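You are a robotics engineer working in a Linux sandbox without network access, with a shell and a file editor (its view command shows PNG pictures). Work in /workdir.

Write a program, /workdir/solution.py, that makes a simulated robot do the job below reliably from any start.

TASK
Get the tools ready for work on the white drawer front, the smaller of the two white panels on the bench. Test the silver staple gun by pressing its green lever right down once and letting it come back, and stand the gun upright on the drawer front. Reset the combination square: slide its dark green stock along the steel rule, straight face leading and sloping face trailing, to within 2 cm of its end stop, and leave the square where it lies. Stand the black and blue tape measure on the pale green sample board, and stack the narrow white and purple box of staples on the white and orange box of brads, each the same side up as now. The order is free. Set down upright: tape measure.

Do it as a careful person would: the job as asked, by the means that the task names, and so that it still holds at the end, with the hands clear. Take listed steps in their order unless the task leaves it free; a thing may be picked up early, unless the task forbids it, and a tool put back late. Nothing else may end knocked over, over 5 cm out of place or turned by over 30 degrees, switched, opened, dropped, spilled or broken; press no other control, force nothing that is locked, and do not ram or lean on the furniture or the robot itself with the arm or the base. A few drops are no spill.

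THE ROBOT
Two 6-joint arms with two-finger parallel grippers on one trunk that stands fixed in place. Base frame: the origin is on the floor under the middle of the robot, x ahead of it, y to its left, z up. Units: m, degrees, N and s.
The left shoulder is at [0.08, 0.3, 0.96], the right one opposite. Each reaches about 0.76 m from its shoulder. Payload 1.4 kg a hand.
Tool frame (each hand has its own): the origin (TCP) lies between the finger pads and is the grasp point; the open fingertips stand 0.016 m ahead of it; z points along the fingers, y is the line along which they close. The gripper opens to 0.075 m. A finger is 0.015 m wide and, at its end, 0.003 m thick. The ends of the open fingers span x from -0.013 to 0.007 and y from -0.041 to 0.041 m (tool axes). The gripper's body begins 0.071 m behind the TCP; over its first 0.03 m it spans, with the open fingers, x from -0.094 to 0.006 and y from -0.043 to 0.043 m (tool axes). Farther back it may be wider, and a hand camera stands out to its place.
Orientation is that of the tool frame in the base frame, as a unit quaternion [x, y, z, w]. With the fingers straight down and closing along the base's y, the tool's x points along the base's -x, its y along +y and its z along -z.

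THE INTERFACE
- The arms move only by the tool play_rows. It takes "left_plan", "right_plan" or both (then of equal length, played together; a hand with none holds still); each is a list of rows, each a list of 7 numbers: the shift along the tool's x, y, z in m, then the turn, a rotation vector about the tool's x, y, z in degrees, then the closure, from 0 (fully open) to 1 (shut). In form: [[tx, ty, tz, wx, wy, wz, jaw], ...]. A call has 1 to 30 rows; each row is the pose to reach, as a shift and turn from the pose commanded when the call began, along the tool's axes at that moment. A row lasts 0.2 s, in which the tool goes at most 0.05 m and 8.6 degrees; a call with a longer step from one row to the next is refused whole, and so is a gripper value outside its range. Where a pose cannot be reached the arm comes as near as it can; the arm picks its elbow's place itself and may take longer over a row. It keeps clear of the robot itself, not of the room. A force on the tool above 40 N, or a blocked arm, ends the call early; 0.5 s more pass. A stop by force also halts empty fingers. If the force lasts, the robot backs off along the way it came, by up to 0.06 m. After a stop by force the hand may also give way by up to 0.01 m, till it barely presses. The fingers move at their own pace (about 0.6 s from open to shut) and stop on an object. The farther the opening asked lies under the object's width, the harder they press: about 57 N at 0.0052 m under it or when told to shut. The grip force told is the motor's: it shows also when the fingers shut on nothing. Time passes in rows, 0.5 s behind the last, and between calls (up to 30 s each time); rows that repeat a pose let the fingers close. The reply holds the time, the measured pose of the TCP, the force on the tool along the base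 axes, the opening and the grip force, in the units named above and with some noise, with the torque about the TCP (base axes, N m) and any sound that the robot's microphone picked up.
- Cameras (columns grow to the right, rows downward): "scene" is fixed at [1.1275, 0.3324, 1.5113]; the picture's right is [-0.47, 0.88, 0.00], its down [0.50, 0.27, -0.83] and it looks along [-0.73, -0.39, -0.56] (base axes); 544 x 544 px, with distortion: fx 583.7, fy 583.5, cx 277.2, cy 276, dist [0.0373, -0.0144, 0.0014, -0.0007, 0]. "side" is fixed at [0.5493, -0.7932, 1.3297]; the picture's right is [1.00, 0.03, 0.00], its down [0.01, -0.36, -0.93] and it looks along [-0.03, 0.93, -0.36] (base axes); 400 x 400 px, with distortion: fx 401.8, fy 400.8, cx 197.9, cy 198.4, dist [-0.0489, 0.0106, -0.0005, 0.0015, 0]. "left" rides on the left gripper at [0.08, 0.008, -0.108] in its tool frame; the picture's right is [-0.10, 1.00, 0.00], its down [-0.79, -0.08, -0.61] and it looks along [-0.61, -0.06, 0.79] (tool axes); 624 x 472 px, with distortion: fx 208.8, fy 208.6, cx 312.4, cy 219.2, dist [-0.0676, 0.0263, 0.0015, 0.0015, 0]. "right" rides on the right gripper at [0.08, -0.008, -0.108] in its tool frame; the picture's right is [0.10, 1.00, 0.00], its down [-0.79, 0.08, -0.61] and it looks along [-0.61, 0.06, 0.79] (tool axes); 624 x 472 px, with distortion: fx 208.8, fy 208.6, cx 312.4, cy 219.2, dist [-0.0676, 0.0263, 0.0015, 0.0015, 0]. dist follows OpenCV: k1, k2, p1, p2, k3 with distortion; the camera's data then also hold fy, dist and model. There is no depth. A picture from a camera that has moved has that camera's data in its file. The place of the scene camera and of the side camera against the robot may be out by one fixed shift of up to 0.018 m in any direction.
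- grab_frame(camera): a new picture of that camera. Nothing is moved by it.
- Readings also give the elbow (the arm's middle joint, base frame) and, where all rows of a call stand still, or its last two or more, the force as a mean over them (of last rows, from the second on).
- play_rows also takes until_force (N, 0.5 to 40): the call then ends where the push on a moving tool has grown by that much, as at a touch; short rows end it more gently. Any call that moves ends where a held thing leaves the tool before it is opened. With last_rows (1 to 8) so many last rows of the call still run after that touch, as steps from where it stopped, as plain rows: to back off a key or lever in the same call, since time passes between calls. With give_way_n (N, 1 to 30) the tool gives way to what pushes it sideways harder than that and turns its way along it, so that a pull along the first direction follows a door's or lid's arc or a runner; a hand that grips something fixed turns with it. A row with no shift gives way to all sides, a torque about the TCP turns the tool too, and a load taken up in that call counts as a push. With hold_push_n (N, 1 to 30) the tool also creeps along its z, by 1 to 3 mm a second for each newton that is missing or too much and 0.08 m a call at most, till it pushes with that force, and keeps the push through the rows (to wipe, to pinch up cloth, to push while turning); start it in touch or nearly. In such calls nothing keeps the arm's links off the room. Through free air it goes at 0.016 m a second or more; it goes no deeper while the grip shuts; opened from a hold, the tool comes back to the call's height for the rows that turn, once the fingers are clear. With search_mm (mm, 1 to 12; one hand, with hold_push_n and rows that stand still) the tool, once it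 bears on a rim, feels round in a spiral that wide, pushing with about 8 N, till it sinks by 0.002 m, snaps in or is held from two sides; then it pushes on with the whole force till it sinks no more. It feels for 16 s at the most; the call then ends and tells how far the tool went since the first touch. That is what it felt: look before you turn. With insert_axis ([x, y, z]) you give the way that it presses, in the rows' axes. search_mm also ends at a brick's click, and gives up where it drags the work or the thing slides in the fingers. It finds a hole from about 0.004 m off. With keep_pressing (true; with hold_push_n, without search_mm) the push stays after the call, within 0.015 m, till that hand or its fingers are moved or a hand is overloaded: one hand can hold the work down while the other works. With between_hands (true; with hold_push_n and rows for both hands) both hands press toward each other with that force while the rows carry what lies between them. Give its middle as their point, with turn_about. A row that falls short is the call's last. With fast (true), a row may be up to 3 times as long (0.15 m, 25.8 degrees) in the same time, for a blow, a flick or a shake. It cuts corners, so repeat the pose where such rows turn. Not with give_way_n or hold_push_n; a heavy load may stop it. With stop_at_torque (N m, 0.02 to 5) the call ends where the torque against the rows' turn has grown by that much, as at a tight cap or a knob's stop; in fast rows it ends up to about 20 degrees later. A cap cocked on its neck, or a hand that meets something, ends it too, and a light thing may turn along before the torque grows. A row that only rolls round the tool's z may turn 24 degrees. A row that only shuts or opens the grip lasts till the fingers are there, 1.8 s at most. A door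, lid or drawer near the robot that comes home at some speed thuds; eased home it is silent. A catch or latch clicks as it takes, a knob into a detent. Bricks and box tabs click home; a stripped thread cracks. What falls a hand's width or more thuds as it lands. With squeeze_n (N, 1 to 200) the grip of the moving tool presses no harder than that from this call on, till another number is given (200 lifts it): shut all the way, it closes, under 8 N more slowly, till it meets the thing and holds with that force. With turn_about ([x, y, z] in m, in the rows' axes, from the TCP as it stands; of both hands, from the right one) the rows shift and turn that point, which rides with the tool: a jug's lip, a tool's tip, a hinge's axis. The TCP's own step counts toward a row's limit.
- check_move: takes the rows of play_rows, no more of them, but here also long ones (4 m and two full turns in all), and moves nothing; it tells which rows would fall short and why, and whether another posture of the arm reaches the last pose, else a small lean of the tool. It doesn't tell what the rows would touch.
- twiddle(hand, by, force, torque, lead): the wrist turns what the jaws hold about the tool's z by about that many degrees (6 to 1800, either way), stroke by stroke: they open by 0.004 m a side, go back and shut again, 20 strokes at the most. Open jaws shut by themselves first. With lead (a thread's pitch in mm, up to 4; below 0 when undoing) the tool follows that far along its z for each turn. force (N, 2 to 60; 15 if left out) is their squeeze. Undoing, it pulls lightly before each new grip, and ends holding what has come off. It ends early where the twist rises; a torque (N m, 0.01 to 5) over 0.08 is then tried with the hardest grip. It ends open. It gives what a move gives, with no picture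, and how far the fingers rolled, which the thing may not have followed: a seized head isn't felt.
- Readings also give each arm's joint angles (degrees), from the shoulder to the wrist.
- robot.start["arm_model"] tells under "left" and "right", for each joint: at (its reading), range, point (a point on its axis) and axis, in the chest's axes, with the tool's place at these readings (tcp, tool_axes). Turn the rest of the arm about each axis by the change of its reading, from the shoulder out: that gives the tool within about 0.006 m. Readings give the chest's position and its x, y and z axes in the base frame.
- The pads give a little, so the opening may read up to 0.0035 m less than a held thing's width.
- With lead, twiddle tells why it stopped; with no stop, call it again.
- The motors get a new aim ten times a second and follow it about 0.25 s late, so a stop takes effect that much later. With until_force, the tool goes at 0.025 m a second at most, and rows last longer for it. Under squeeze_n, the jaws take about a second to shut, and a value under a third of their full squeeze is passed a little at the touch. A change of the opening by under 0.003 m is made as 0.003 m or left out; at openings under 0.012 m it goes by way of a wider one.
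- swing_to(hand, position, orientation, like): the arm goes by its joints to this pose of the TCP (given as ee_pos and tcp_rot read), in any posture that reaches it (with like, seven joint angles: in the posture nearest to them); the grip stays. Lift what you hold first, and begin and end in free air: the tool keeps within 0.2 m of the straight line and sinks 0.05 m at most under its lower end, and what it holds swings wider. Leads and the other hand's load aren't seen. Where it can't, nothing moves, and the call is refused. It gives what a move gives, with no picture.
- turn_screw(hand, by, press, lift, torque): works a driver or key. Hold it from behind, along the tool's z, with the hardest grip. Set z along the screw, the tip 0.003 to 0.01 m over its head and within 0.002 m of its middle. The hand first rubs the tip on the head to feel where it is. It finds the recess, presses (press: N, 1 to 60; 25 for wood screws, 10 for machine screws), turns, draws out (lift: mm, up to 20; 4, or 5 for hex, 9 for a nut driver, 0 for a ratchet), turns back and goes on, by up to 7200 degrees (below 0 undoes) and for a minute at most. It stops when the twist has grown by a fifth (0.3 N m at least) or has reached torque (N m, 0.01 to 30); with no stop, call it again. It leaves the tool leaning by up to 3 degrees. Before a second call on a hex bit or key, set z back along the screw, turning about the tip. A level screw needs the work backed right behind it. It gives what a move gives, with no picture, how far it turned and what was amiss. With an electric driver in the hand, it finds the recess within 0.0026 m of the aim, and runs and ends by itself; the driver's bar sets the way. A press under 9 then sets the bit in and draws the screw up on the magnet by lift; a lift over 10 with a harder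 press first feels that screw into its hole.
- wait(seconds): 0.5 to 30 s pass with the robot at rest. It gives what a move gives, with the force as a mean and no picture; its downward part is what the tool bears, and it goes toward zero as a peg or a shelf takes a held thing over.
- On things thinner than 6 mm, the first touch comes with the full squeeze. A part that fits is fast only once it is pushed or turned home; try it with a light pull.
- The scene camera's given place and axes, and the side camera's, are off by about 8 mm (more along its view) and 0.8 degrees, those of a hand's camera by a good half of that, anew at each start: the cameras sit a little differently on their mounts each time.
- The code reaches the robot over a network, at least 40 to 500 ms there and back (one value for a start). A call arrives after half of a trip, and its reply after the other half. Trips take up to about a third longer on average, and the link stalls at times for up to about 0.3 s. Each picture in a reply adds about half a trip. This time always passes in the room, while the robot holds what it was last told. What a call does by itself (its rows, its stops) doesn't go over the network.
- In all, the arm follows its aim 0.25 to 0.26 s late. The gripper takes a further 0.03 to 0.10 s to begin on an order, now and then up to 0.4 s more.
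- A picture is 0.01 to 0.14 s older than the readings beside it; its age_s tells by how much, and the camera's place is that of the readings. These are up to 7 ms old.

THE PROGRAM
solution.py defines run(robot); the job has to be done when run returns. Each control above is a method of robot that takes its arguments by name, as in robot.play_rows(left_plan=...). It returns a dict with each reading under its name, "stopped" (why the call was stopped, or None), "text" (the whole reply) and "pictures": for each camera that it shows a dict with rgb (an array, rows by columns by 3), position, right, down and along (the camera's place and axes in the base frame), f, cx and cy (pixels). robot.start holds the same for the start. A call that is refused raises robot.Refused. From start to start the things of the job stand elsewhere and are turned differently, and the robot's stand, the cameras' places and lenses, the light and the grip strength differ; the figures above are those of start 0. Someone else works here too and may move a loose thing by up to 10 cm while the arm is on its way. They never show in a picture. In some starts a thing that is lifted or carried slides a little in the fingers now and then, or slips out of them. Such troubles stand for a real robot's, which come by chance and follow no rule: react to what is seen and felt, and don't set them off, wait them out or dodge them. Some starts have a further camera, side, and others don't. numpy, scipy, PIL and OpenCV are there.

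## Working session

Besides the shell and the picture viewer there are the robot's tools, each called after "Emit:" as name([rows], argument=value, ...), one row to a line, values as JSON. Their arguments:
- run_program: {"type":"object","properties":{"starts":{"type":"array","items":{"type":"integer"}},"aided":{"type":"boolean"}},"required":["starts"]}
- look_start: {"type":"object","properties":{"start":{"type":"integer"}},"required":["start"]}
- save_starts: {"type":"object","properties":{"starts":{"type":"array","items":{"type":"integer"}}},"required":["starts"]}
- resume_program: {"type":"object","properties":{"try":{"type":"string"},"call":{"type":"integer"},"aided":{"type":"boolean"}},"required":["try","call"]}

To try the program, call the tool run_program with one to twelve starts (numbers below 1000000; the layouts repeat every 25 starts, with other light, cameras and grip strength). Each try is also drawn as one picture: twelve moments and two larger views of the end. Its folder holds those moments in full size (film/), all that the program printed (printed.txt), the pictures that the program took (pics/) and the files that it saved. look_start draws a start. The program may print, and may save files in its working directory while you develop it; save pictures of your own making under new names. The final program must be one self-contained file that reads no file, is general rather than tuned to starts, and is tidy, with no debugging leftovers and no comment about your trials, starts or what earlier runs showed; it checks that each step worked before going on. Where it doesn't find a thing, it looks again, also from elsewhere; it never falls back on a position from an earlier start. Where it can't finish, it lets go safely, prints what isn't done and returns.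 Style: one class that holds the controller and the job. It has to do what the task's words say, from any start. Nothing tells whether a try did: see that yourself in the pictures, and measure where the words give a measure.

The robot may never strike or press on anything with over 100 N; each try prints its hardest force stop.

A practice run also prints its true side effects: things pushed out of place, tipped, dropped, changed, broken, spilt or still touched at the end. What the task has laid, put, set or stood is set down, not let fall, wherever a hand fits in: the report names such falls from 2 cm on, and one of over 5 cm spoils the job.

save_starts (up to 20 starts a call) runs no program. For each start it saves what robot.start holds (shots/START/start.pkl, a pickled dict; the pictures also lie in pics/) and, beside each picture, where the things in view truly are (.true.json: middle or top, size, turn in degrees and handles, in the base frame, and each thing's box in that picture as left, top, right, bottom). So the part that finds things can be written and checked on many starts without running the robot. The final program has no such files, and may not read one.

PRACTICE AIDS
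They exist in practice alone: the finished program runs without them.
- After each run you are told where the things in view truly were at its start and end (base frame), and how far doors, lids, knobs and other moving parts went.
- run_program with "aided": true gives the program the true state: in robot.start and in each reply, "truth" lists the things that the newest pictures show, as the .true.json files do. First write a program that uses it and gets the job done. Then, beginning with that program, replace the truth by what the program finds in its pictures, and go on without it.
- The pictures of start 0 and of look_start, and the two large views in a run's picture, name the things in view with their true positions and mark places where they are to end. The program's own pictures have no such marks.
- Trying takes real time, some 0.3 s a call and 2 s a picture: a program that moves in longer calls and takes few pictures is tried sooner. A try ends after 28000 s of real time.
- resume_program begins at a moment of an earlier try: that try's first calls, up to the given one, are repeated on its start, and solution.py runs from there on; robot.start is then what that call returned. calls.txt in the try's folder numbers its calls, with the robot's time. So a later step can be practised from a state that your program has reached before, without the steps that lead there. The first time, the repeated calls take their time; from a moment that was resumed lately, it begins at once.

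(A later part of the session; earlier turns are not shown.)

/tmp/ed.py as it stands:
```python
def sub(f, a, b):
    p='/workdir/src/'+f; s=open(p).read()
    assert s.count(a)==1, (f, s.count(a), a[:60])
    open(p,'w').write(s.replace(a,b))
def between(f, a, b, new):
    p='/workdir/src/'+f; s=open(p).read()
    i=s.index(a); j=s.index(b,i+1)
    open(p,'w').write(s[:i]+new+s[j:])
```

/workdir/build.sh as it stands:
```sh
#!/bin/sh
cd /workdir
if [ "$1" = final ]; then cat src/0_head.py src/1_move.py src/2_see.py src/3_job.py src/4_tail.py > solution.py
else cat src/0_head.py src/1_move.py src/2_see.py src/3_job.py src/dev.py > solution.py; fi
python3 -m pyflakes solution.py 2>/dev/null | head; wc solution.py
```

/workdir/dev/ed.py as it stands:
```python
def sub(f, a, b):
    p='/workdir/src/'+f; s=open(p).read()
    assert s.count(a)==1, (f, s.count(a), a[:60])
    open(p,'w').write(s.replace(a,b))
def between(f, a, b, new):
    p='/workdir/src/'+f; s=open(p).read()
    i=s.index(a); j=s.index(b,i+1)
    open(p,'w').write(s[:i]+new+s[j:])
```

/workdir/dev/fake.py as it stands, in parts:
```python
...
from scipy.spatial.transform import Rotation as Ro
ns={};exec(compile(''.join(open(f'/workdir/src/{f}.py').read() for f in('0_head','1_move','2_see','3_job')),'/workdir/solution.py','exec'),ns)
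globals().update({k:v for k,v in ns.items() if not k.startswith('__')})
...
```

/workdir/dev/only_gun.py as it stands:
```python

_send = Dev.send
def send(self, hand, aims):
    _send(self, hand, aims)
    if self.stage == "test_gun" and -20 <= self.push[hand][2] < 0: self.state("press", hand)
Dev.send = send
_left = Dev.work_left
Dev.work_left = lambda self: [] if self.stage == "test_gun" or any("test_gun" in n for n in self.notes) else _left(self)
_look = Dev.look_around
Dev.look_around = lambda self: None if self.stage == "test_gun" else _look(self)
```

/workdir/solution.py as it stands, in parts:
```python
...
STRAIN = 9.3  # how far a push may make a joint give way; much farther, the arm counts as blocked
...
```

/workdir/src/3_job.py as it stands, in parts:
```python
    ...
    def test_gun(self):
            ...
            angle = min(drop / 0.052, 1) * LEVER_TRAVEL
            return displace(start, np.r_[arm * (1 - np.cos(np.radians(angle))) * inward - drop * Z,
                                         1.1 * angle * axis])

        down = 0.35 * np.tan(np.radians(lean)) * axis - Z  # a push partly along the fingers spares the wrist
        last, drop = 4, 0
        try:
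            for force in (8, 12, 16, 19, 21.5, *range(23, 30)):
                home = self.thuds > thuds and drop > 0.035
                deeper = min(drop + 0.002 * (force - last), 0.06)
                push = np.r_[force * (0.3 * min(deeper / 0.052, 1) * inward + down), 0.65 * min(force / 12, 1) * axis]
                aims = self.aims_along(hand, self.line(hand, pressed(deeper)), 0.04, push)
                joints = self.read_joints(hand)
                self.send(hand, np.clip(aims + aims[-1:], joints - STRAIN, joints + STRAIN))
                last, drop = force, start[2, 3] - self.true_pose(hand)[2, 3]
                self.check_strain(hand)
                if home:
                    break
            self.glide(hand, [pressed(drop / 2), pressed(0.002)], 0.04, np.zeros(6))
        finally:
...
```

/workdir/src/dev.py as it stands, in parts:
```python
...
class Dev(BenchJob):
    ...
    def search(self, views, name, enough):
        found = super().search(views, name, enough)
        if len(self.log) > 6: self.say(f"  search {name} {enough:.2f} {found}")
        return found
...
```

```bash
cd /workdir/dev; python3 - <<'E'
from ed import *
sub('3_job.py','''                home = self.thuds > thuds and drop > 0.035
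''','''                home = self.thuds > thuds and drop > 0.035
                if home:  # the thud comes just short of the stop
                    force += 1
''')
E
cd /workdir; sh build.sh; cat dev/only_gun.py >> solution.py
```

```text
 1453  9432 80415 solution.py
```

Emit:
run_program(starts=[195,204,171,180,157,139], aided=true)

```text
start 195: the program ran to its end; ended at 76 s after 41 calls; force stops 0; side effects: none; picture: runs/054_start195/film.png
truly, at the start (base frame, m): staple gun lever middle [0.58, -0.175, 0.985], turned to -0.0 degrees (shut 0.0, open 18.0); staple gun middle [0.58, -0.15, 0.942], turned -90.0 degrees; drawer front middle [0.75, 0.0, 0.889], turned -90.0 degrees; tape measure middle [0.486, -0.027, 0.913], turned -168.0 degrees; painted sample board middle [0.58, -0.185, 0.886], turned -90.0 degrees; square stock middle [0.609, 0.091, 0.888], slid to 0.08 (shut 0.0, open 0.18); staple box middle [0.489, 0.05, 0.892], turned 22.0 degrees; brad box middle [0.48, -0.21, 0.895], turned -90.0 degrees; combination square middle [0.57, 0.08, 0.881], turned -90.0 degrees; lamp lead connector middle [0.725, -0.345, 0.884], turned -90.0 degrees; lamp lead middle [0.73, -0.405, 0.883]; lamp lead splice middle [0.73, -0.48, 0.883], turned -90.0 degrees; lamp lead middle [0.73, -0.555, 0.883]; cross-head screwdriver middle [0.57, -0.745, 0.895], turned -90.0 degrees; impact driver battery middle [0.83, -0.38, 0.905], turned 10.0 degrees
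truly, at the end (base frame, m): staple gun lever middle [0.58, -0.172, 0.985], turned to -0.0 degrees (shut 0.0, open 18.0); staple gun middle [0.58, -0.147, 0.942], turned -90.0 degrees; drawer front middle [0.75, 0.0, 0.889], turned -90.0 degrees; tape measure middle [0.486, -0.027, 0.913], turned -168.0 degrees; painted sample board middle [0.58, -0.184, 0.886], turned -90.0 degrees; square stock middle [0.609, 0.091, 0.888], slid to 0.08 (shut 0.0, open 0.18); staple box middle [0.489, 0.05, 0.892], turned 22.0 degrees; brad box middle [0.48, -0.21, 0.895], turned -90.0 degrees; combination square middle [0.57, 0.08, 0.881], turned -90.0 degrees
truly, parts that move: staple gun lever turns from 0 (shut) to 18 (open) degrees: -0 at the start, -0 to 18 on the way, -0 at the end; square stock slides from 0 (shut) to 180 (open) mm: 80 at the start, 80 to 80 on the way, 80 at the end; impact driver direction switch turns from -24 (shut) to 24 (open) degrees: -24 at the start, -24 to -24 on the way, -24 at the end; impact driver trigger slides from 0 (shut) to 8 (open) mm: -0 at the start, -0 to -0 on the way, -0 at the end; impact driver battery left release key turns from 0 (shut) to 8 (open) degrees: -0 at the start, -0 to -0 on the way, -0 at the end
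The tools are ready.

start 204: the program ran to its end; ended at 73 s after 39 calls; force stops 0; side effects: none; picture: runs/054_start204/film.png
truly, at the start (base frame, m): staple gun lever middle [0.58, -0.225, 0.985], turned to -0.0 degrees (shut 0.0, open 18.0); staple gun middle [0.58, -0.2, 0.942], turned -90.0 degrees; drawer front middle [0.75, -0.05, 0.889], turned -90.0 degrees; tape measure middle [0.48, -0.14, 0.913], turned -90.0 degrees; painted sample board middle [0.58, -0.235, 0.886], turned -90.0 degrees; square stock middle [0.609, 0.041, 0.888], slid to 0.08 (shut 0.0, open 0.18); staple box middle [0.506, 0.1, 0.892], turned -52.0 degrees; brad box middle [0.48, -0.26, 0.895], turned -90.0 degrees; combination square middle [0.57, 0.03, 0.881], turned -90.0 degrees; lamp lead connector middle [0.725, -0.395, 0.884], turned -90.0 degrees; lamp lead middle [0.73, -0.455, 0.883]; lamp lead splice middle [0.73, -0.53, 0.883], turned -90.0 degrees
truly, at the end (base frame, m): staple gun lever middle [0.581, -0.222, 0.985], turned to -0.0 degrees (shut 0.0, open 18.0); staple gun middle [0.582, -0.197, 0.942], turned -91.0 degrees; drawer front middle [0.75, -0.05, 0.889], turned -90.0 degrees; tape measure middle [0.48, -0.14, 0.913], turned -90.0 degrees; painted sample board middle [0.58, -0.234, 0.886], turned -90.0 degrees; square stock middle [0.609, 0.041, 0.888], slid to 0.08 (shut 0.0, open 0.18); staple box middle [0.506, 0.1, 0.892], turned -52.0 degrees; brad box middle [0.48, -0.26, 0.895], turned -90.0 degrees; combination square middle [0.57, 0.03, 0.881], turned -90.0 degrees
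truly, parts that move: staple gun lever turns from 0 (shut) to 18 (open) degrees: -0 at the start, -0 to 18 on the way, -0 at the end; square stock slides from 0 (shut) to 180 (open) mm: 80 at the start, 80 to 80 on the way, 80 at the end; impact driver direction switch turns from -24 (shut) to 24 (open) degrees: -24 at the start, -24 to -24 on the way, -24 at the end; impact driver trigger slides from 0 (shut) to 8 (open) mm: -0 at the start, -0 to -0 on the way, -0 at the end; impact driver battery left release key turns from 0 (shut) to 8 (open) degrees: -0 at the start, -0 to -0 on the way, -0 at the end
The tools are ready.

start 171: the program ran to its end; ended at 80 s after 42 calls; force stops 0; side effects: none; picture: runs/054_start171/film.png
truly, at the start (base frame, m): staple gun lever middle [0.53, -0.125, 0.985], turned to -0.0 degrees (shut 0.0, open 18.0); staple gun middle [0.53, -0.1, 0.942], turned -90.0 degrees; drawer front middle [0.7, 0.05, 0.889], turned -90.0 degrees; tape measure middle [0.421, -0.011, 0.913], turned 97.0 degrees; painted sample board middle [0.53, -0.135, 0.886], turned -90.0 degrees; square stock middle [0.559, 0.141, 0.888], slid to 0.08 (shut 0.0, open 0.18); staple box middle [0.443, 0.094, 0.892], turned -24.0 degrees; brad box middle [0.43, -0.16, 0.895], turned -90.0 degrees; combination square middle [0.52, 0.13, 0.881], turned -90.0 degrees; lamp lead connector middle [0.675, -0.295, 0.884], turned -90.0 degrees; lamp lead middle [0.68, -0.355, 0.883]; lamp lead splice middle [0.68, -0.43, 0.883], turned -90.0 degrees; cross-head screwdriver middle [0.52, -0.695, 0.895], turned -90.0 degrees; lamp lead middle [0.68, -0.505, 0.883]
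truly, at the end (base frame, m): staple gun lever middle [0.53, -0.121, 0.985], turned to -0.0 degrees (shut 0.0, open 18.0); staple gun middle [0.53, -0.096, 0.942], turned -91.0 degrees; drawer front middle [0.7, 0.05, 0.889], turned -90.0 degrees; tape measure middle [0.421, -0.011, 0.913], turned 97.0 degrees; painted sample board middle [0.53, -0.134, 0.886], turned -90.0 degrees; square stock middle [0.559, 0.141, 0.888], slid to 0.08 (shut 0.0, open 0.18); staple box middle [0.443, 0.094, 0.892], turned -24.0 degrees; brad box middle [0.43, -0.16, 0.895], turned -90.0 degrees; combination square middle [0.52, 0.13, 0.881], turned -90.0 degrees; lamp lead connector middle [0.675, -0.295, 0.884], turned -90.0 degrees; impact driver direction switch middle [0.744, -0.336, 1.122], turned to -24.0 degrees (shut -24.0, open 24.0); lamp lead middle [0.68, -0.355, 0.883]; lamp lead splice middle [0.68, -0.43, 0.883], turned -90.0 degrees
truly, parts that move: staple gun lever turns from 0 (shut) to 18 (open) degrees: -0 at the start, -0 to 18 on the way, -0 at the end; square stock slides from 0 (shut) to 180 (open) mm: 80 at the start, 80 to 80 on the way, 80 at the end; impact driver direction switch turns from -24 (shut) to 24 (open) degrees: -24 at the start, -24 to -24 on the way, -24 at the end; impact driver trigger slides from 0 (shut) to 8 (open) mm: -0 at the start, -0 to -0 on the way, -0 at the end; impact driver battery left release key turns from 0 (shut) to 8 (open) degrees: -0 at the start, -0 to -0 on the way, -0 at the end
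The tools are ready.

start 180: the program ran to its end; ended at 87 s after 41 calls; force stops 0; side effects: none; picture: runs/054_start180/film.png
truly, at the start (base frame, m): staple gun lever middle [0.53, -0.125, 0.985], turned to -0.0 degrees (shut 0.0, open 18.0); staple gun middle [0.53, -0.1, 0.942], turned -90.0 degrees; drawer front middle [0.718, 0.06, 0.889], turned 93.0 degrees; tape measure middle [0.419, -0.055, 0.913], turned 82.0 degrees; painted sample board middle [0.53, -0.135, 0.886], turned -90.0 degrees; square stock middle [0.559, 0.141, 0.888], slid to 0.08 (shut 0.0, open 0.18); staple box middle [0.451, 0.101, 0.892], turned 172.0 degrees; brad box middle [0.43, -0.16, 0.895], turned -90.0 degrees; combination square middle [0.52, 0.13, 0.881], turned -90.0 degrees; lamp lead connector middle [0.675, -0.295, 0.884], turned -90.0 degrees; lamp lead middle [0.68, -0.355, 0.883]; lamp lead splice middle [0.68, -0.43, 0.883], turned -90.0 degrees; cross-head screwdriver middle [0.52, -0.695, 0.895], turned -90.0 degrees; lamp lead middle [0.68, -0.505, 0.883]
truly, at the end (base frame, m): staple gun lever middle [0.53, -0.12, 0.985], turned to -0.0 degrees (shut 0.0, open 18.0); staple gun middle [0.53, -0.095, 0.942], turned -91.0 degrees; drawer front middle [0.718, 0.06, 0.889], turned 93.0 degrees; tape measure middle [0.419, -0.055, 0.913], turned 82.0 degrees; painted sample board middle [0.53, -0.134, 0.886], turned -90.0 degrees; square stock middle [0.559, 0.141, 0.888], slid to 0.08 (shut 0.0, open 0.18); staple box middle [0.451, 0.101, 0.892], turned 172.0 degrees; brad box middle [0.43, -0.16, 0.895], turned -90.0 degrees; combination square middle [0.52, 0.13, 0.881], turned -90.0 degrees; lamp lead connector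 middle [0.675, -0.295, 0.884], turned -90.0 degrees; lamp lead middle [0.68, -0.355, 0.883]; impact driver direction switch middle [0.744, -0.336, 1.122], turned to -24.0 degrees (shut -24.0, open 24.0); lamp lead splice middle [0.68, -0.43, 0.883], turned -90.0 degrees
truly, parts that move: staple gun lever turns from 0 (shut) to 18 (open) degrees: -0 at the start, -0 to 18 on the way, -0 at the end; square stock slides from 0 (shut) to 180 (open) mm: 80 at the start, 80 to 80 on the way, 80 at the end; impact driver direction switch turns from -24 (shut) to 24 (open) degrees: -24 at the start, -24 to -24 on the way, -24 at the end; impact driver trigger slides from 0 (shut) to 8 (open) mm: -0 at the start, -0 to -0 on the way, -0 at the end; impact driver battery left release key turns from 0 (shut) to 8 (open) degrees: -0 at the start, -0 to -0 on the way, -0 at the end
The tools are ready.

start 157: the program ran to its end; ended at 86 s after 41 calls; force stops 0; side effects: none; picture: runs/054_start157/film.png
truly, at the start (base frame, m): staple gun lever middle [0.58, -0.175, 0.985], turned to -0.0 degrees (shut 0.0, open 18.0); staple gun middle [0.58, -0.15, 0.942], turned -90.0 degrees; drawer front middle [0.748, -0.012, 0.889], turned 91.0 degrees; tape measure middle [0.466, -0.075, 0.913], turned 85.0 degrees; painted sample board middle [0.58, -0.185, 0.886], turned -90.0 degrees; square stock middle [0.609, 0.091, 0.888], slid to 0.08 (shut 0.0, open 0.18); staple box middle [0.512, 0.029, 0.892], turned 105.0 degrees; brad box middle [0.48, -0.21, 0.895], turned -90.0 degrees; combination square middle [0.57, 0.08, 0.881], turned -90.0 degrees; lamp lead connector middle [0.725, -0.345, 0.884], turned -90.0 degrees; lamp lead middle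 [0.73, -0.405, 0.883]; lamp lead splice middle [0.73, -0.48, 0.883], turned -90.0 degrees; lamp lead middle [0.73, -0.555, 0.883]; impact driver battery middle [0.83, -0.38, 0.905], turned 10.0 degrees
truly, at the end (base frame, m): staple gun lever middle [0.582, -0.17, 0.985], turned to -0.0 degrees (shut 0.0, open 18.0); staple gun middle [0.582, -0.145, 0.942], turned -90.0 degrees; drawer front middle [0.748, -0.012, 0.889], turned 91.0 degrees; tape measure middle [0.466, -0.075, 0.913], turned 85.0 degrees; painted sample board middle [0.581, -0.183, 0.886], turned -90.0 degrees; square stock middle [0.609, 0.091, 0.888], slid to 0.08 (shut 0.0, open 0.18); staple box middle [0.512, 0.029, 0.892], turned 105.0 degrees; brad box middle [0.48, -0.21, 0.895], turned -90.0 degrees; combination square middle [0.57, 0.08, 0.881], turned -90.0 degrees
truly, parts that move: staple gun lever turns from 0 (shut) to 18 (open) degrees: -0 at the start, -0 to 18 on the way, -0 at the end; square stock slides from 0 (shut) to 180 (open) mm: 80 at the start, 80 to 80 on the way, 80 at the end; impact driver direction switch turns from -24 (shut) to 24 (open) degrees: -24 at the start, -24 to -24 on the way, -24 at the end; impact driver trigger slides from 0 (shut) to 8 (open) mm: -0 at the start, -0 to -0 on the way, -0 at the end; impact driver battery left release key turns from 0 (shut) to 8 (open) degrees: -0 at the start, -0 to -0 on the way, -0 at the end
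The tools are ready.

start 139: the program ran to its end; ended at 79 s after 44 calls; force stops 0; side effects: none; picture: runs/054_start139/film.png
truly, at the start (base frame, m): staple gun lever middle [0.53, -0.175, 0.985], turned to -0.0 degrees (shut 0.0, open 18.0); staple gun middle [0.53, -0.15, 0.942], turned -90.0 degrees; drawer front middle [0.717, -0.008, 0.889], turned -83.0 degrees; tape measure middle [0.423, -0.11, 0.913], turned 85.0 degrees; painted sample board middle [0.53, -0.185, 0.886], turned -90.0 degrees; square stock middle [0.559, 0.091, 0.888], slid to 0.08 (shut 0.0, open 0.18); staple box middle [0.442, 0.096, 0.892], turned -68.0 degrees; brad box middle [0.43, -0.21, 0.895], turned -90.0 degrees; combination square middle [0.52, 0.08, 0.881], turned -90.0 degrees; lamp lead connector middle [0.675, -0.345, 0.884], turned -90.0 degrees; lamp lead middle [0.68, -0.405, 0.883]; lamp lead splice middle [0.68, -0.48, 0.883], turned -90.0 degrees
truly, at the end (base frame, m): staple gun lever middle [0.53, -0.169, 0.985], turned to -0.0 degrees (shut 0.0, open 18.0); staple gun middle [0.531, -0.144, 0.942], turned -91.0 degrees; drawer front middle [0.717, -0.008, 0.889], turned -83.0 degrees; tape measure middle [0.423, -0.11, 0.913], turned 85.0 degrees; painted sample board middle [0.53, -0.184, 0.886], turned -90.0 degrees; square stock middle [0.559, 0.091, 0.888], slid to 0.08 (shut 0.0, open 0.18); staple box middle [0.442, 0.096, 0.892], turned -68.0 degrees; brad box middle [0.43, -0.21, 0.895], turned -90.0 degrees; combination square middle [0.52, 0.08, 0.881], turned -90.0 degrees; lamp lead connector middle [0.675, -0.345, 0.884], turned -90.0 degrees; impact driver direction switch middle [0.744, -0.386,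 1.122], turned to -24.0 degrees (shut -24.0, open 24.0); lamp lead middle [0.68, -0.405, 0.883]
truly, parts that move: staple gun lever turns from 0 (shut) to 18 (open) degrees: -0 at the start, -0 to 18 on the way, -0 at the end; square stock slides from 0 (shut) to 180 (open) mm: 80 at the start, 80 to 80 on the way, 80 at the end; impact driver direction switch turns from -24 (shut) to 24 (open) degrees: -24 at the start, -24 to -24 on the way, -24 at the end; impact driver trigger slides from 0 (shut) to 8 (open) mm: -0 at the start, -0 to -0 on the way, -0 at the end; impact driver battery left release key turns from 0 (shut) to 8 (open) degrees: -0 at the start, -0 to -0 on the way, -0 at the end
The tools are ready.
```

```bash
cd /workdir; cp backup/final_052.py solution.py; for r in runs/054_*; do echo $r; grep -h "press\|TEXT\|HALT\|FAILED" $r/notes.txt | tail -4 | sed 's/err \[[^]]*\]//' | cut -c1-150; done
```

```text
runs/054_start139
  63.6   press r z 72.1 F [  1.6   6.6 -27. ]  defl [-2.2 -7.9 -5.3 -3.3  5.6  0.5] Fz 25.4 w 0.022 [0.529, -0.147, 0.942] -91.0 t2 17.1
  65.1 TEXT ['heard: thud']
  65.1   press r z 69.6 F [  1.7   7.7 -28. ]  defl [-2.4 -8.8 -5.8 -3.2  5.5  0.6] Fz 28.5 w 0.022 [0.529, -0.146, 0.942] -91.0 t2 18.0
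  66.5   press r z 68.1 F [  1.8   9.  -30. ]  defl [-2.8 -9.3 -6.5 -3.3  6.3  0.9] Fz 30.5 w 0.0224 [0.53, -0.145, 0.942] -91.0 t0 18.0
runs/054_start157
  65.6   press r z 67.5 F [  2.8   6.5 -26. ]  defl [-2.3 -8.7 -5.3 -6.5  5.1  0.3] Fz 24.9 w 0.023 [0.581, -0.148, 0.942] -90.0 t0 16.8
  67.0 TEXT ['heard: thud']
  67.0   press r z 62.5 F [  2.9   7.3 -27. ]  defl [-2.5 -8.8 -5.6 -6.8  5.2  0.3] Fz 24.1 w 0.023 [0.581, -0.147, 0.942] -90.0 t0 17.5
  68.7   press r z 60.7 F [  3.1   8.7 -29. ]  defl [-2.8 -9.8 -6.1 -7.3  5.6  0.4] Fz 28.2 w 0.023 [0.581, -0.147, 0.942] -90.0 t0 18.0
runs/054_start171
  63.5   press r z 69.5 F [  1.5   6.5 -26. ]  defl [-1.9 -7.8 -5.5 -3.   5.   0.5] Fz 25.3 w 0.0223 [0.53, -0.097, 0.942] -91.0 t0 17.0
  64.8 TEXT ['heard: thud']
  64.8   press r z 65.9 F [  1.6   7.  -27. ]  defl [-2.1 -8.  -5.4 -3.3  5.5  0.5] Fz 23.9 w 0.0223 [0.53, -0.097, 0.942] -91.0 t0 17.7
  66.3   press r z 61.8 F [  1.7   8.4 -29. ]  defl [-2.5 -9.  -5.5 -3.8  6.2  0.6] Fz 27.8 w 0.0223 [0.53, -0.097, 0.942] -91.0 t0 18.0
runs/054_start180
  69.1   press r z 71.3 F [  1.3   6.5 -26. ]  defl [-2.1 -7.7 -5.1 -2.8  5.2  0.3] Fz 24.1 w 0.0221 [0.529, -0.097, 0.942] -91.0 t1 17.0
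  70.6 TEXT ['heard: thud']
  70.6   press r z 69.2 F [  1.4   7.1 -27. ]  defl [-2.3 -8.1 -5.4 -2.8  5.5  0.5] Fz 25.9 w 0.0219 [0.529, -0.096, 0.942] -91.0 t1 17.5
  72.3   press r z 63.2 F [  1.5   8.3 -29. ]  defl [-2.6 -8.5 -5.7 -3.2  6.2  0.7] Fz 25.7 w 0.0221 [0.53, -0.096, 0.942] -91.0 t0 18.0
runs/054_start195
  61.1   press r z 74.4 F [  2.3   5.3 -23. ]  defl [-2.  -7.6 -5.  -4.7  3.8  0. ] Fz 22.6 w 0.0228 [0.58, -0.149, 0.942] -90.0 t0 16.2
  62.2 TEXT ['heard: thud']
  62.2   press r z 71.6 F [  2.4   6.  -24. ]  defl [-2.2 -8.1 -5.  -5.   4.1  0.1] Fz 23.1 w 0.0228 [0.58, -0.148, 0.942] -90.0 t0 17.3
  63.6   press r z 65.6 F [  2.6   7.2 -26. ]  defl [-2.4 -8.6 -5.7 -5.2  4.2  0.4] Fz 23.8 w 0.0228 [0.58, -0.148, 0.942] -90.0 t0 18.0
runs/054_start204
  57.2   press r z 73.6 F [  2.7   5.5 -24. ]  defl [-2.2 -8.2 -4.8 -6.   5.  -0.2] Fz 21.4 w 0.0231 [0.581, -0.199, 0.942] -90.0 t0 15.8
  58.4 TEXT ['heard: thud']
  58.4   press r z 69.8 F [  2.9   6.2 -25. ]  defl [-2.4 -8.5 -5.1 -6.3  5.8 -0. ] Fz 22.7 w 0.0231 [0.581, -0.198, 0.942] -90.0 t0 17.1
  60.1   press r z 63.4 F [  3.1   7.6 -27. ]  defl [-2.8 -9.  -5.8 -6.5  6.  -0.1] Fz 26.9 w 0.0231 [0.581, -0.198, 0.942] -90.0 t0 18.0
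```

```bash
cd /workdir; cat dev/force1.py; python3 - <<'E'
import glob,re
for f in sorted(glob.glob('runs/0[34]*/notes.txt')):
    L=[l for l in open(f) if 'press' in l or 'HALT' in l or 'stopped' in l]
    d=[[float(v) for v in re.search(r'defl \[(.*?)\]',l)[1].split()] for l in L if 'defl' in l]
    if not d: continue
    m=max(d,key=lambda v:max(map(abs,v)))
    if max(map(abs,m))>9.2: print(f.split('/')[1], m, [l.strip()[:70] for l in L if 'defl' not in l][:2])
E
```

```text
_home, _insp, once = Dev.home_in, Dev.inspect, set()
def home_in(self, hand, name, poses, opening):
    _home(self, hand, name, poses, opening)
    if self.stage == "stand_gun" and "gun" not in once:
        once.add("gun"); self.things["front"] = shift(-0.028 * X) @ self.things["front"]; self.say("FORCED front")
Dev.home_in = home_in
_carry = Dev.carry
def carry(self, hand, pose, *a, **k):
    name = self.held[hand][0]
    if name not in once and name != "gun" and np.linalg.norm((pose - self.things["brads" if name == "staples" else "board"])[:2, 3]) < 0.02:
        _carry(self, hand, pose, *a, **k); once.add(name); raise RuntimeError("forced")
    _carry(self, hand, pose, *a, **k)
Dev.carry = carry
039_start157 [-2.4, -8.8, -5.4, -9.8, 4.8, 1.1] []
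039_start4 [-2.7, -9.0, -5.7, -9.4, 6.0, 0.8] []
039_start7 [-2.5, -8.7, -5.6, -9.5, 4.8, 1.3] []
040_start157 [-2.7, -9.4, -7.1, -6.5, 6.2, 0.3] []
040_start32 [-2.7, -9.8, -5.3, -7.6, 5.3, 0.7] []
040_start7 [-2.6, -9.4, -5.3, -7.3, 4.8, 0.3] []
041_start157 [-2.7, -9.4, -6.9, -6.2, 5.9, 0.1] ['75.8 HALT stopped in row 3 (right hand): the arm was blocked; the comm', '79.8 FAILED stopped in row 3 (right hand): the arm was blocked; the co']
041_start32 [-2.9, -9.7, -6.5, -6.3, 5.9, 0.1] ['69.6 HALT stopped in row 3 (right hand): the arm was blocked; the comm', '73.0 FAILED stopped in row 3 (right hand): the arm was blocked; the co']
```

```bash
cd /workdir; for r in 041_start157 041_start32 041_start3; do echo $r; grep -h "press\|TEXT\|HALT\|FAILED\|grip" runs/$r/notes.txt | tail -7 | sed 's/err \[[^]]*\]//' | cut -c1-175; done; diff runs/041_start157/solution.py runs/040_start157/solution.py
```

```text
041_start157
  72.6   press r z 64.2 F [  2.9   7.6 -27. ]  defl [-2.5 -8.9 -5.9 -6.6  5.7  0.2] Fz 26.5 w 0.023 [0.582, -0.148, 0.942] -90.0 t0 17.9
  74.1   press r z 63.4 F [  3.    8.4 -28. ]  defl [-2.7 -9.4 -6.9 -6.2  5.9  0.1] Fz 27.7 w 0.023 [0.582, -0.147, 0.942] -90.0 t0 18.0
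  75.8 HALT stopped in row 3 (right hand): the arm was blocked; the commanded pose is now the measured one
  79.8   grip r z 112.6 F [0. 0. 0.]  defl [-0.2 -0.3 -0.2 -0.2  0.5 -0.5] Fz 0.7 w 0.0601 [0.596, -0.139, 0.942] -96.0 t0 -0.0
  79.8 FAILED stopped in row 3 (right hand): the arm was blocked; the commanded pose is now the measured one
 128.2   grip r z 104.4 F [0. 0. 0.]  defl [-0.1 -0.9  0.6  0.4  0.2  0.7] Fz 1.7 w 0.0078 [0.596, -0.139, 0.942] -96.0 t0 -0.0
 137.4   grip r z 105.0 F [0. 0. 0.]  defl [-0.1 -1.  -0.9  1.4 -0.2 -0.1] Fz 0.7 w 0.0359 [0.748, -0.056, 0.941] -89.0 t0 -0.0
041_start32
  64.2   press r z 61.6 F [  2.8   7.7 -27. ]  defl [-2.7 -8.8 -6.  -6.4  5.6  0.2] Fz 25.3 w 0.0231 [0.581, -0.148, 0.942] -90.0 t0 18.0
  65.5   press r z 60.8 F [  2.9   8.4 -28. ]  defl [-2.9 -9.7 -6.5 -6.3  5.9  0.1] Fz 27.5 w 0.0231 [0.581, -0.147, 0.942] -90.0 t0 18.0
  69.6 HALT stopped in row 3 (right hand): the arm was blocked; the commanded pose is now the measured one
  73.0   grip r z 109.0 F [0. 0. 0.]  defl [-0.1 -0.  -0.6  0.4  0.3 -0.1] Fz 1.4 w 0.0602 [0.596, -0.139, 0.942] -96.0 t0 -0.0
  73.0 FAILED stopped in row 3 (right hand): the arm was blocked; the commanded pose is now the measured one
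 122.0   grip r z 105.1 F [0. 0. 0.]  defl [ 0.   0.   0.3 -0.   0.   0.1] Fz 0.0 w 0.0077 [0.596, -0.139, 0.942] -96.0 t0 -0.0
 131.2   grip r z 105.3 F [0. 0. 0.]  defl [-0.3 -1.2  0.3  0.5 -0.3  0.4] Fz -0.7 w 0.0357 [0.748, -0.061, 0.941] -90.0 t0 -0.0
041_start3
  69.4 TEXT ['heard: thud']
  69.4   press r z 62.6 F [  2.8   7.1 -27. ]  defl [-2.6 -8.7 -5.5 -5.5  6.   0.2] Fz 23.0 w 0.0232 [0.581, -0.198, 0.942] -90.0 t0 17.9
  71.1 HALT stopped in row 4 (right hand): the arm was blocked; the commanded pose is now the measured one
  74.5   grip r z 109.6 F [0. 0. 0.]  defl [-0.1 -0.2 -0.4  0.2  0.4 -0.5] Fz 2.4 w 0.06 [0.596, -0.19, 0.942] -96.0 t0 -0.0
  74.5 FAILED stopped in row 4 (right hand): the arm was blocked; the commanded pose is now the measured one
 123.0   grip r z 105.4 F [0. 0. 0.]  defl [-0.1  0.1  0.   0.5  0.1 -0. ] Fz 0.2 w 0.0076 [0.596, -0.191, 0.942] -96.0 t0 -0.0
 131.3   grip r z 101.9 F [0. 0. 0.]  defl [-0.2 -1.1  0.3  0.3 -0.1 -0. ] Fz 2.0 w 0.0357 [0.747, -0.098, 0.941] -91.0 t0 -0.0
1170c1170
<             for force in (8, 12, 16, 19, 21.5, *range(23, 34)):
---
>             for force in (8, 12, 16, 19, 21.5, *range(23, 30)):
1176c1176
<                 self.send(hand, np.clip(aims + aims[-1:], joints - 12, joints + 12))
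---
>                 self.send(hand, np.clip(aims + aims[-1:], joints - STRAIN, joints + STRAIN))
1178a1179,1180
>                 if home:
>                     break
1445a1448,1452
> _send = Dev.send
> def send(self, hand, aims):
>     _send(self, hand, aims)
>     if self.stage == "test_gun" and -20 <= self.push[hand][2] < 0: self.state("press", hand)
> Dev.send = send
1447c1454,1456
< Dev.work_left = lambda self: _left(self)[:1] if any("gun" in w[0] for w in _left(self)) else []
---
> Dev.work_left = lambda self: [] if self.stage == "test_gun" or any("test_gun" in n for n in self.notes) else _left(self)
> _look = Dev.look_around
> Dev.look_around = lambda self: None if self.stage == "test_gun" else _look(self)
```

```bash
cd /workdir/dev; python3 - <<'E'
from ed import *
sub('3_job.py','''                self.send(hand, np.clip(aims + aims[-1:], joints - STRAIN, joints + STRAIN))
''','''                strain = np.array(aims + aims[-1:]) - joints
                self.send(hand, joints + strain / np.maximum(abs(strain).max(1, keepdims=True) / STRAIN, 1))
''')
E
cd /workdir; sh build.sh; cat dev/only_gun.py >> solution.py; python3 - <<'E'
s=open('/workdir/solution.py').read()
a='''                if home:
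                    break
'''
assert s.count(a)==1
s=s.replace(a,'').replace('*range(23, 30)','*range(23, 32)')
open('/workdir/solution.py','w').write(s)
E
```

```text
 1454  9439 80492 solution.py
```

Emit:
run_program(starts=[157,32,3,139], aided=true)

```text
start 157: the program ran to its end; ended at 95 s after 45 calls; force stops 0; side effects: none; picture: runs/055_start157/film.png
truly, at the start (base frame, m): staple gun lever middle [0.58, -0.175, 0.985], turned to -0.0 degrees (shut 0.0, open 18.0); staple gun middle [0.58, -0.15, 0.942], turned -90.0 degrees; drawer front middle [0.748, -0.012, 0.889], turned 91.0 degrees; tape measure middle [0.466, -0.075, 0.913], turned 85.0 degrees; painted sample board middle [0.58, -0.185, 0.886], turned -90.0 degrees; square stock middle [0.609, 0.091, 0.888], slid to 0.08 (shut 0.0, open 0.18); staple box middle [0.512, 0.029, 0.892], turned 105.0 degrees; brad box middle [0.48, -0.21, 0.895], turned -90.0 degrees; combination square middle [0.57, 0.08, 0.881], turned -90.0 degrees; lamp lead connector middle [0.725, -0.345, 0.884], turned -90.0 degrees; lamp lead middle [0.73, -0.405, 0.883]; lamp lead splice middle [0.73, -0.48, 0.883], turned -90.0 degrees; lamp lead middle [0.73, -0.555, 0.883]; impact driver battery middle [0.83, -0.38, 0.905], turned 10.0 degrees
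truly, at the end (base frame, m): staple gun lever middle [0.582, -0.17, 0.985], turned to -0.0 degrees (shut 0.0, open 18.0); staple gun middle [0.582, -0.145, 0.942], turned -91.0 degrees; drawer front middle [0.748, -0.012, 0.889], turned 91.0 degrees; tape measure middle [0.466, -0.075, 0.913], turned 85.0 degrees; painted sample board middle [0.581, -0.183, 0.886], turned -90.0 degrees; square stock middle [0.609, 0.091, 0.888], slid to 0.08 (shut 0.0, open 0.18); staple box middle [0.512, 0.029, 0.892], turned 105.0 degrees; brad box middle [0.48, -0.21, 0.895], turned -90.0 degrees; combination square middle [0.57, 0.08, 0.881], turned -90.0 degrees
truly, parts that move: staple gun lever turns from 0 (shut) to 18 (open) degrees: -0 at the start, -0 to 18 on the way, -0 at the end; square stock slides from 0 (shut) to 180 (open) mm: 80 at the start, 80 to 80 on the way, 80 at the end; impact driver direction switch turns from -24 (shut) to 24 (open) degrees: -24 at the start, -24 to -24 on the way, -24 at the end; impact driver trigger slides from 0 (shut) to 8 (open) mm: -0 at the start, -0 to -0 on the way, -0 at the end; impact driver battery left release key turns from 0 (shut) to 8 (open) degrees: -0 at the start, -0 to -0 on the way, -0 at the end
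The tools are ready.

start 32: the program ran to its end; ended at 81 s after 44 calls; force stops 0; side effects: none; picture: runs/055_start32/film.png
truly, at the start (base frame, m): staple gun lever middle [0.58, -0.175, 0.985], turned to -0.0 degrees (shut 0.0, open 18.0); staple gun middle [0.58, -0.15, 0.942], turned -90.0 degrees; drawer front middle [0.748, -0.012, 0.889], turned 91.0 degrees; tape measure middle [0.466, -0.075, 0.913], turned 85.0 degrees; painted sample board middle [0.58, -0.185, 0.886], turned -90.0 degrees; square stock middle [0.609, 0.091, 0.888], slid to 0.08 (shut 0.0, open 0.18); staple box middle [0.512, 0.029, 0.892], turned 105.0 degrees; brad box middle [0.48, -0.21, 0.895], turned -90.0 degrees; combination square middle [0.57, 0.08, 0.881], turned -90.0 degrees; lamp lead connector middle [0.725, -0.345, 0.884], turned -90.0 degrees; lamp lead middle [0.73, -0.405, 0.883]; lamp lead splice middle [0.73, -0.48, 0.883], turned -90.0 degrees; lamp lead middle [0.73, -0.555, 0.883]; cross-head screwdriver middle [0.57, -0.745, 0.895], turned -90.0 degrees; impact driver battery middle [0.83, -0.38, 0.905], turned 10.0 degrees
truly, at the end (base frame, m): staple gun lever middle [0.582, -0.17, 0.985], turned to -0.0 degrees (shut 0.0, open 18.0); staple gun middle [0.582, -0.145, 0.942], turned -90.0 degrees; drawer front middle [0.748, -0.012, 0.889], turned 91.0 degrees; tape measure middle [0.466, -0.075, 0.913], turned 85.0 degrees; painted sample board middle [0.581, -0.183, 0.886], turned -90.0 degrees; square stock middle [0.609, 0.091, 0.888], slid to 0.08 (shut 0.0, open 0.18); staple box middle [0.512, 0.029, 0.892], turned 105.0 degrees; brad box middle [0.48, -0.21, 0.895], turned -90.0 degrees; combination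 square middle [0.57, 0.08, 0.881], turned -90.0 degrees
truly, parts that move: staple gun lever turns from 0 (shut) to 18 (open) degrees: -0 at the start, -0 to 18 on the way, -0 at the end; square stock slides from 0 (shut) to 180 (open) mm: 80 at the start, 80 to 80 on the way, 80 at the end; impact driver direction switch turns from -24 (shut) to 24 (open) degrees: -24 at the start, -24 to -24 on the way, -24 at the end; impact driver trigger slides from 0 (shut) to 8 (open) mm: -0 at the start, -0 to -0 on the way, -0 at the end; impact driver battery left release key turns from 0 (shut) to 8 (open) degrees: -0 at the start, -0 to -0 on the way, -0 at the end
The tools are ready.

start 3: the program ran to its end; ended at 76 s after 43 calls; force stops 0; side effects: none; picture: runs/055_start3/film.png
truly, at the start (base frame, m): staple gun lever middle [0.58, -0.225, 0.985], turned to -0.0 degrees (shut 0.0, open 18.0); staple gun middle [0.58, -0.2, 0.942], turned -90.0 degrees; drawer front middle [0.75, -0.05, 0.889], turned -90.0 degrees; tape measure middle [0.485, -0.096, 0.913], turned 92.0 degrees; painted sample board middle [0.58, -0.235, 0.886], turned -90.0 degrees; square stock middle [0.609, 0.041, 0.888], slid to 0.08 (shut 0.0, open 0.18); staple box middle [0.497, 0.0, 0.892], turned 14.0 degrees; brad box middle [0.48, -0.26, 0.895], turned -90.0 degrees; combination square middle [0.57, 0.03, 0.881], turned -90.0 degrees; lamp lead connector middle [0.725, -0.395, 0.884], turned -90.0 degrees; lamp lead middle [0.73, -0.455, 0.883]; lamp lead splice middle [0.73, -0.53, 0.883], turned -90.0 degrees; lamp lead middle [0.73, -0.605, 0.883]
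truly, at the end (base frame, m): staple gun lever middle [0.582, -0.22, 0.985], turned to -0.0 degrees (shut 0.0, open 18.0); staple gun middle [0.582, -0.195, 0.942], turned -90.0 degrees; drawer front middle [0.75, -0.05, 0.889], turned -90.0 degrees; tape measure middle [0.485, -0.096, 0.913], turned 92.0 degrees; painted sample board middle [0.581, -0.233, 0.886], turned -90.0 degrees; square stock middle [0.609, 0.041, 0.888], slid to 0.08 (shut 0.0, open 0.18); staple box middle [0.497, 0.0, 0.892], turned 14.0 degrees; brad box middle [0.48, -0.26, 0.895], turned -90.0 degrees; combination square middle [0.57, 0.03, 0.881], turned -90.0 degrees
truly, parts that move: staple gun lever turns from 0 (shut) to 18 (open) degrees: -0 at the start, -0 to 18 on the way, -0 at the end; square stock slides from 0 (shut) to 180 (open) mm: 80 at the start, 80 to 80 on the way, 80 at the end; impact driver direction switch turns from -24 (shut) to 24 (open) degrees: -24 at the start, -24 to -24 on the way, -24 at the end; impact driver trigger slides from 0 (shut) to 8 (open) mm: -0 at the start, -0 to -0 on the way, -0 at the end; impact driver battery left release key turns from 0 (shut) to 8 (open) degrees: -0 at the start, -0 to -0 on the way, -0 at the end
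The tools are ready.

start 139: the program ran to its end; ended at 81 s after 46 calls; force stops 0; side effects: none; picture: runs/055_start139/film.png
truly, at the start (base frame, m): staple gun lever middle [0.53, -0.175, 0.985], turned to -0.0 degrees (shut 0.0, open 18.0); staple gun middle [0.53, -0.15, 0.942], turned -90.0 degrees; drawer front middle [0.717, -0.008, 0.889], turned -83.0 degrees; tape measure middle [0.423, -0.11, 0.913], turned 85.0 degrees; painted sample board middle [0.53, -0.185, 0.886], turned -90.0 degrees; square stock middle [0.559, 0.091, 0.888], slid to 0.08 (shut 0.0, open 0.18); staple box middle [0.442, 0.096, 0.892], turned -68.0 degrees; brad box middle [0.43, -0.21, 0.895], turned -90.0 degrees; combination square middle [0.52, 0.08, 0.881], turned -90.0 degrees; lamp lead connector middle [0.675, -0.345, 0.884], turned -90.0 degrees; lamp lead middle [0.68, -0.405, 0.883]; lamp lead splice middle [0.68, -0.48, 0.883], turned -90.0 degrees
truly, at the end (base frame, m): staple gun lever middle [0.53, -0.169, 0.985], turned to -0.0 degrees (shut 0.0, open 18.0); staple gun middle [0.531, -0.144, 0.942], turned -90.0 degrees; drawer front middle [0.717, -0.008, 0.889], turned -83.0 degrees; tape measure middle [0.423, -0.11, 0.913], turned 85.0 degrees; painted sample board middle [0.53, -0.183, 0.886], turned -90.0 degrees; square stock middle [0.559, 0.091, 0.888], slid to 0.08 (shut 0.0, open 0.18); staple box middle [0.442, 0.096, 0.892], turned -68.0 degrees; brad box middle [0.43, -0.21, 0.895], turned -90.0 degrees; combination square middle [0.52, 0.08, 0.881], turned -90.0 degrees; lamp lead connector middle [0.675, -0.345, 0.884], turned -90.0 degrees; impact driver direction switch middle [0.744, -0.386,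 1.122], turned to -24.0 degrees (shut -24.0, open 24.0); lamp lead middle [0.68, -0.405, 0.883]
truly, parts that move: staple gun lever turns from 0 (shut) to 18 (open) degrees: -0 at the start, -0 to 18 on the way, -0 at the end; square stock slides from 0 (shut) to 180 (open) mm: 80 at the start, 80 to 80 on the way, 80 at the end; impact driver direction switch turns from -24 (shut) to 24 (open) degrees: -24 at the start, -24 to -24 on the way, -24 at the end; impact driver trigger slides from 0 (shut) to 8 (open) mm: -0 at the start, -0 to -0 on the way, -0 at the end; impact driver battery left release key turns from 0 (shut) to 8 (open) degrees: -0 at the start, -0 to -0 on the way, -0 at the end
The tools are ready.
```

```bash
cd /workdir; cp backup/final_052.py solution.py; for r in runs/055_*; do echo $r; grep -h "press\|TEXT\|HALT\|FAILED" $r/notes.txt | tail -8 | sed 's/err \[[^]]*\]//; s/press r//; s/w 0\.0[0-9]*//' | cut -c1-135; done
```

```text
runs/055_start139
  59.7    z 76.4 F [  1.5   5.1 -24. ]  defl [-1.9 -7.7 -3.9 -3.8  4.7  0.4] Fz 23.0  [0.529, -0.148, 0.942] -90.0 t1 15.6
  60.9    z 74.4 F [  1.5   5.7 -25. ]  defl [-2.1 -7.7 -4.6 -3.4  5.2  0.3] Fz 24.0  [0.529, -0.148, 0.942] -90.0 t1 16.4
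  62.1    z 72.4 F [  1.6   6.2 -26. ]  defl [-2.1 -8.5 -4.2 -4.1  5.4  0.5] Fz 25.0  [0.529, -0.147, 0.942] -90.0 t1 17.2
  63.3    z 67.3 F [  1.6   6.8 -27. ]  defl [-2.2 -8.4 -4.7 -3.9  5.6  0.6] Fz 25.2  [0.529, -0.147, 0.942] -90.0 t1 17.7
  64.7    z 65.9 F [  1.7   7.9 -28. ]  defl [-2.4 -9.3 -5.5 -3.6  5.6  0.8] Fz 29.0  [0.529, -0.146, 0.942] -90.0 t1 18.0
  65.9    z 65.5 F [  1.7   8.4 -29. ]  defl [-2.6 -9.  -5.8 -3.2  6.4  0.6] Fz 28.2  [0.53, -0.146, 0.942] -90.0 t0 18.0
  67.2    z 65.2 F [  1.8   8.8 -30. ]  defl [-2.7 -9.6 -5.5 -3.8  6.6  0.8] Fz 29.2  [0.53, -0.145, 0.942] -90.0 t0 18.0
  68.4    z 65.1 F [  1.9   9.1 -31. ]  defl [-2.6 -9.2 -5.4 -3.7  6.6  0.8] Fz 28.6  [0.53, -0.145, 0.942] -90.0 t0 18.0
runs/055_start157
  71.2    z 72.8 F [  2.7   5.8 -25. ]  defl [-2.  -7.9 -5.6 -6.1  4.7  0.2] Fz 21.9  [0.581, -0.148, 0.942] -90.0 t0 15.6
  72.6    z 70.5 F [  2.8   6.4 -26. ]  defl [-2.1 -8.4 -5.7 -6.4  4.7  0.4] Fz 23.6  [0.581, -0.148, 0.942] -90.0 t0 16.2
  74.1    z 65.0 F [  2.9   7.  -27. ]  defl [-2.3 -8.3 -6.  -6.8  5.   0.5] Fz 24.1  [0.581, -0.148, 0.942] -90.0 t0 16.7
  75.8 TEXT ['heard: thud']
  75.8    z 62.0 F [  3.    8.2 -28. ]  defl [-2.6 -9.1 -6.4 -6.8  5.3  0.4] Fz 26.1  [0.581, -0.147, 0.942] -90.0 t0 18.0
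  77.4    z 61.3 F [  3.2   9.  -30. ]  defl [-2.8 -9.3 -6.7 -6.5  6.2  0.4] Fz 26.8  [0.581, -0.146, 0.942] -90.0 t0 18.0
  78.9    z 61.4 F [  3.3   9.3 -31. ]  defl [-2.9 -9.  -6.3 -6.9  6.7  0.3] Fz 24.8  [0.582, -0.146, 0.942] -90.0 t0 18.0
  80.4    z 61.3 F [  3.4   9.6 -32. ]  defl [-3.  -9.3 -6.3 -7.3  6.9  0.5] Fz 26.0  [0.582, -0.146, 0.942] -90.0 t0 17.9
runs/055_start3
  54.7 TEXT ['heard: thud']
  54.7    z 67.6 F [  2.6   6.4 -25. ]  defl [-2.5 -8.9 -4.8 -5.6  5.2  0.2] Fz 24.2  [0.581, -0.198, 0.942] -90.0 t0 17.6
  56.1    z 62.2 F [  2.8   7.7 -27. ]  defl [-2.6 -8.8 -5.3 -5.1  5.2  0.1] Fz 24.3  [0.581, -0.198, 0.942] -90.0 t0 17.7
  57.3    z 61.3 F [  2.9   8.4 -28. ]  defl [-2.8 -8.9 -6.2 -4.5  5.7 -0. ] Fz 24.1  [0.581, -0.197, 0.942] -90.0 t0 18.0
  58.5    z 60.9 F [  3.    8.7 -29. ]  defl [-3.1 -9.5 -5.8 -5.2  6.6  0. ] Fz 26.8  [0.581, -0.197, 0.942] -90.0 t0 18.0
  59.7    z 60.5 F [  3.1   9.  -30. ]  defl [-3.  -9.4 -5.3 -5.6  6.7  0.1] Fz 26.9  [0.582, -0.196, 0.942] -90.0 t0 18.0
  61.0    z 60.5 F [  3.2   9.3 -31. ]  defl [-3.  -9.3 -5.3 -5.5  6.7  0.1] Fz 25.5  [0.582, -0.196, 0.942] -90.0 t0 18.0
  62.3    z 60.8 F [  3.3   9.6 -32. ]  defl [-3.  -9.2 -5.6 -5.3  6.8  0.1] Fz 25.2  [0.582, -0.196, 0.942] -90.0 t0 18.0
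runs/055_start32
  58.3    z 72.8 F [  2.6   5.7 -24. ]  defl [-2.  -8.2 -4.7 -6.1  4.1  0.2] Fz 23.6  [0.58, -0.149, 0.942] -90.0 t0 16.4
  59.6    z 70.7 F [  2.7   6.3 -25. ]  defl [-2.2 -8.6 -5.1 -6.1  4.2  0.3] Fz 24.4  [0.581, -0.148, 0.942] -90.0 t0 17.0
  60.9    z 65.5 F [  2.8   6.9 -26. ]  defl [-2.4 -8.5 -5.3 -6.5  4.9  0.3] Fz 23.1  [0.581, -0.148, 0.942] -90.0 t0 17.9
  62.3    z 63.5 F [  2.9   7.9 -27. ]  defl [-2.8 -9.3 -6.  -6.4  5.2  0. ] Fz 26.2  [0.581, -0.147, 0.942] -90.0 t0 18.0
  63.6    z 63.4 F [  3.    8.4 -28. ]  defl [-2.8 -9.6 -5.7 -6.6  5.3  0.1] Fz 25.1  [0.581, -0.147, 0.942] -90.0 t0 18.0
  64.8    z 63.1 F [  3.1   8.7 -29. ]  defl [-2.8 -8.8 -6.3 -5.9  5.7 -0. ] Fz 25.0  [0.582, -0.147, 0.942] -90.0 t0 18.0
  66.2    z 63.1 F [  3.2   9.  -30. ]  defl [-2.9 -9.3 -6.6 -6.3  6.2 -0. ] Fz 26.3  [0.582, -0.146, 0.942] -90.0 t0 18.0
  67.5    z 63.1 F [  3.3   9.3 -31. ]  defl [-2.9 -9.4 -6.4 -6.5  6.3  0. ] Fz 26.9  [0.582, -0.146, 0.942] -90.0 t0 18.0
```

```bash
cd /workdir; sh build.sh final; diff solution.py backup/final_052.py; awk 'length>120' solution.py | wc -l
```

```text
 1347  8715 73446 solution.py
1172,1173d1171
<                 if home:  # the thud comes just short of the stop
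<                     force += 1
1178,1179c1176
<                 strain = np.array(aims + aims[-1:]) - joints
<                 self.send(hand, joints + strain / np.maximum(abs(strain).max(1, keepdims=True) / STRAIN, 1))
---
>                 self.send(hand, np.clip(aims + aims[-1:], joints - STRAIN, joints + STRAIN))
0
```

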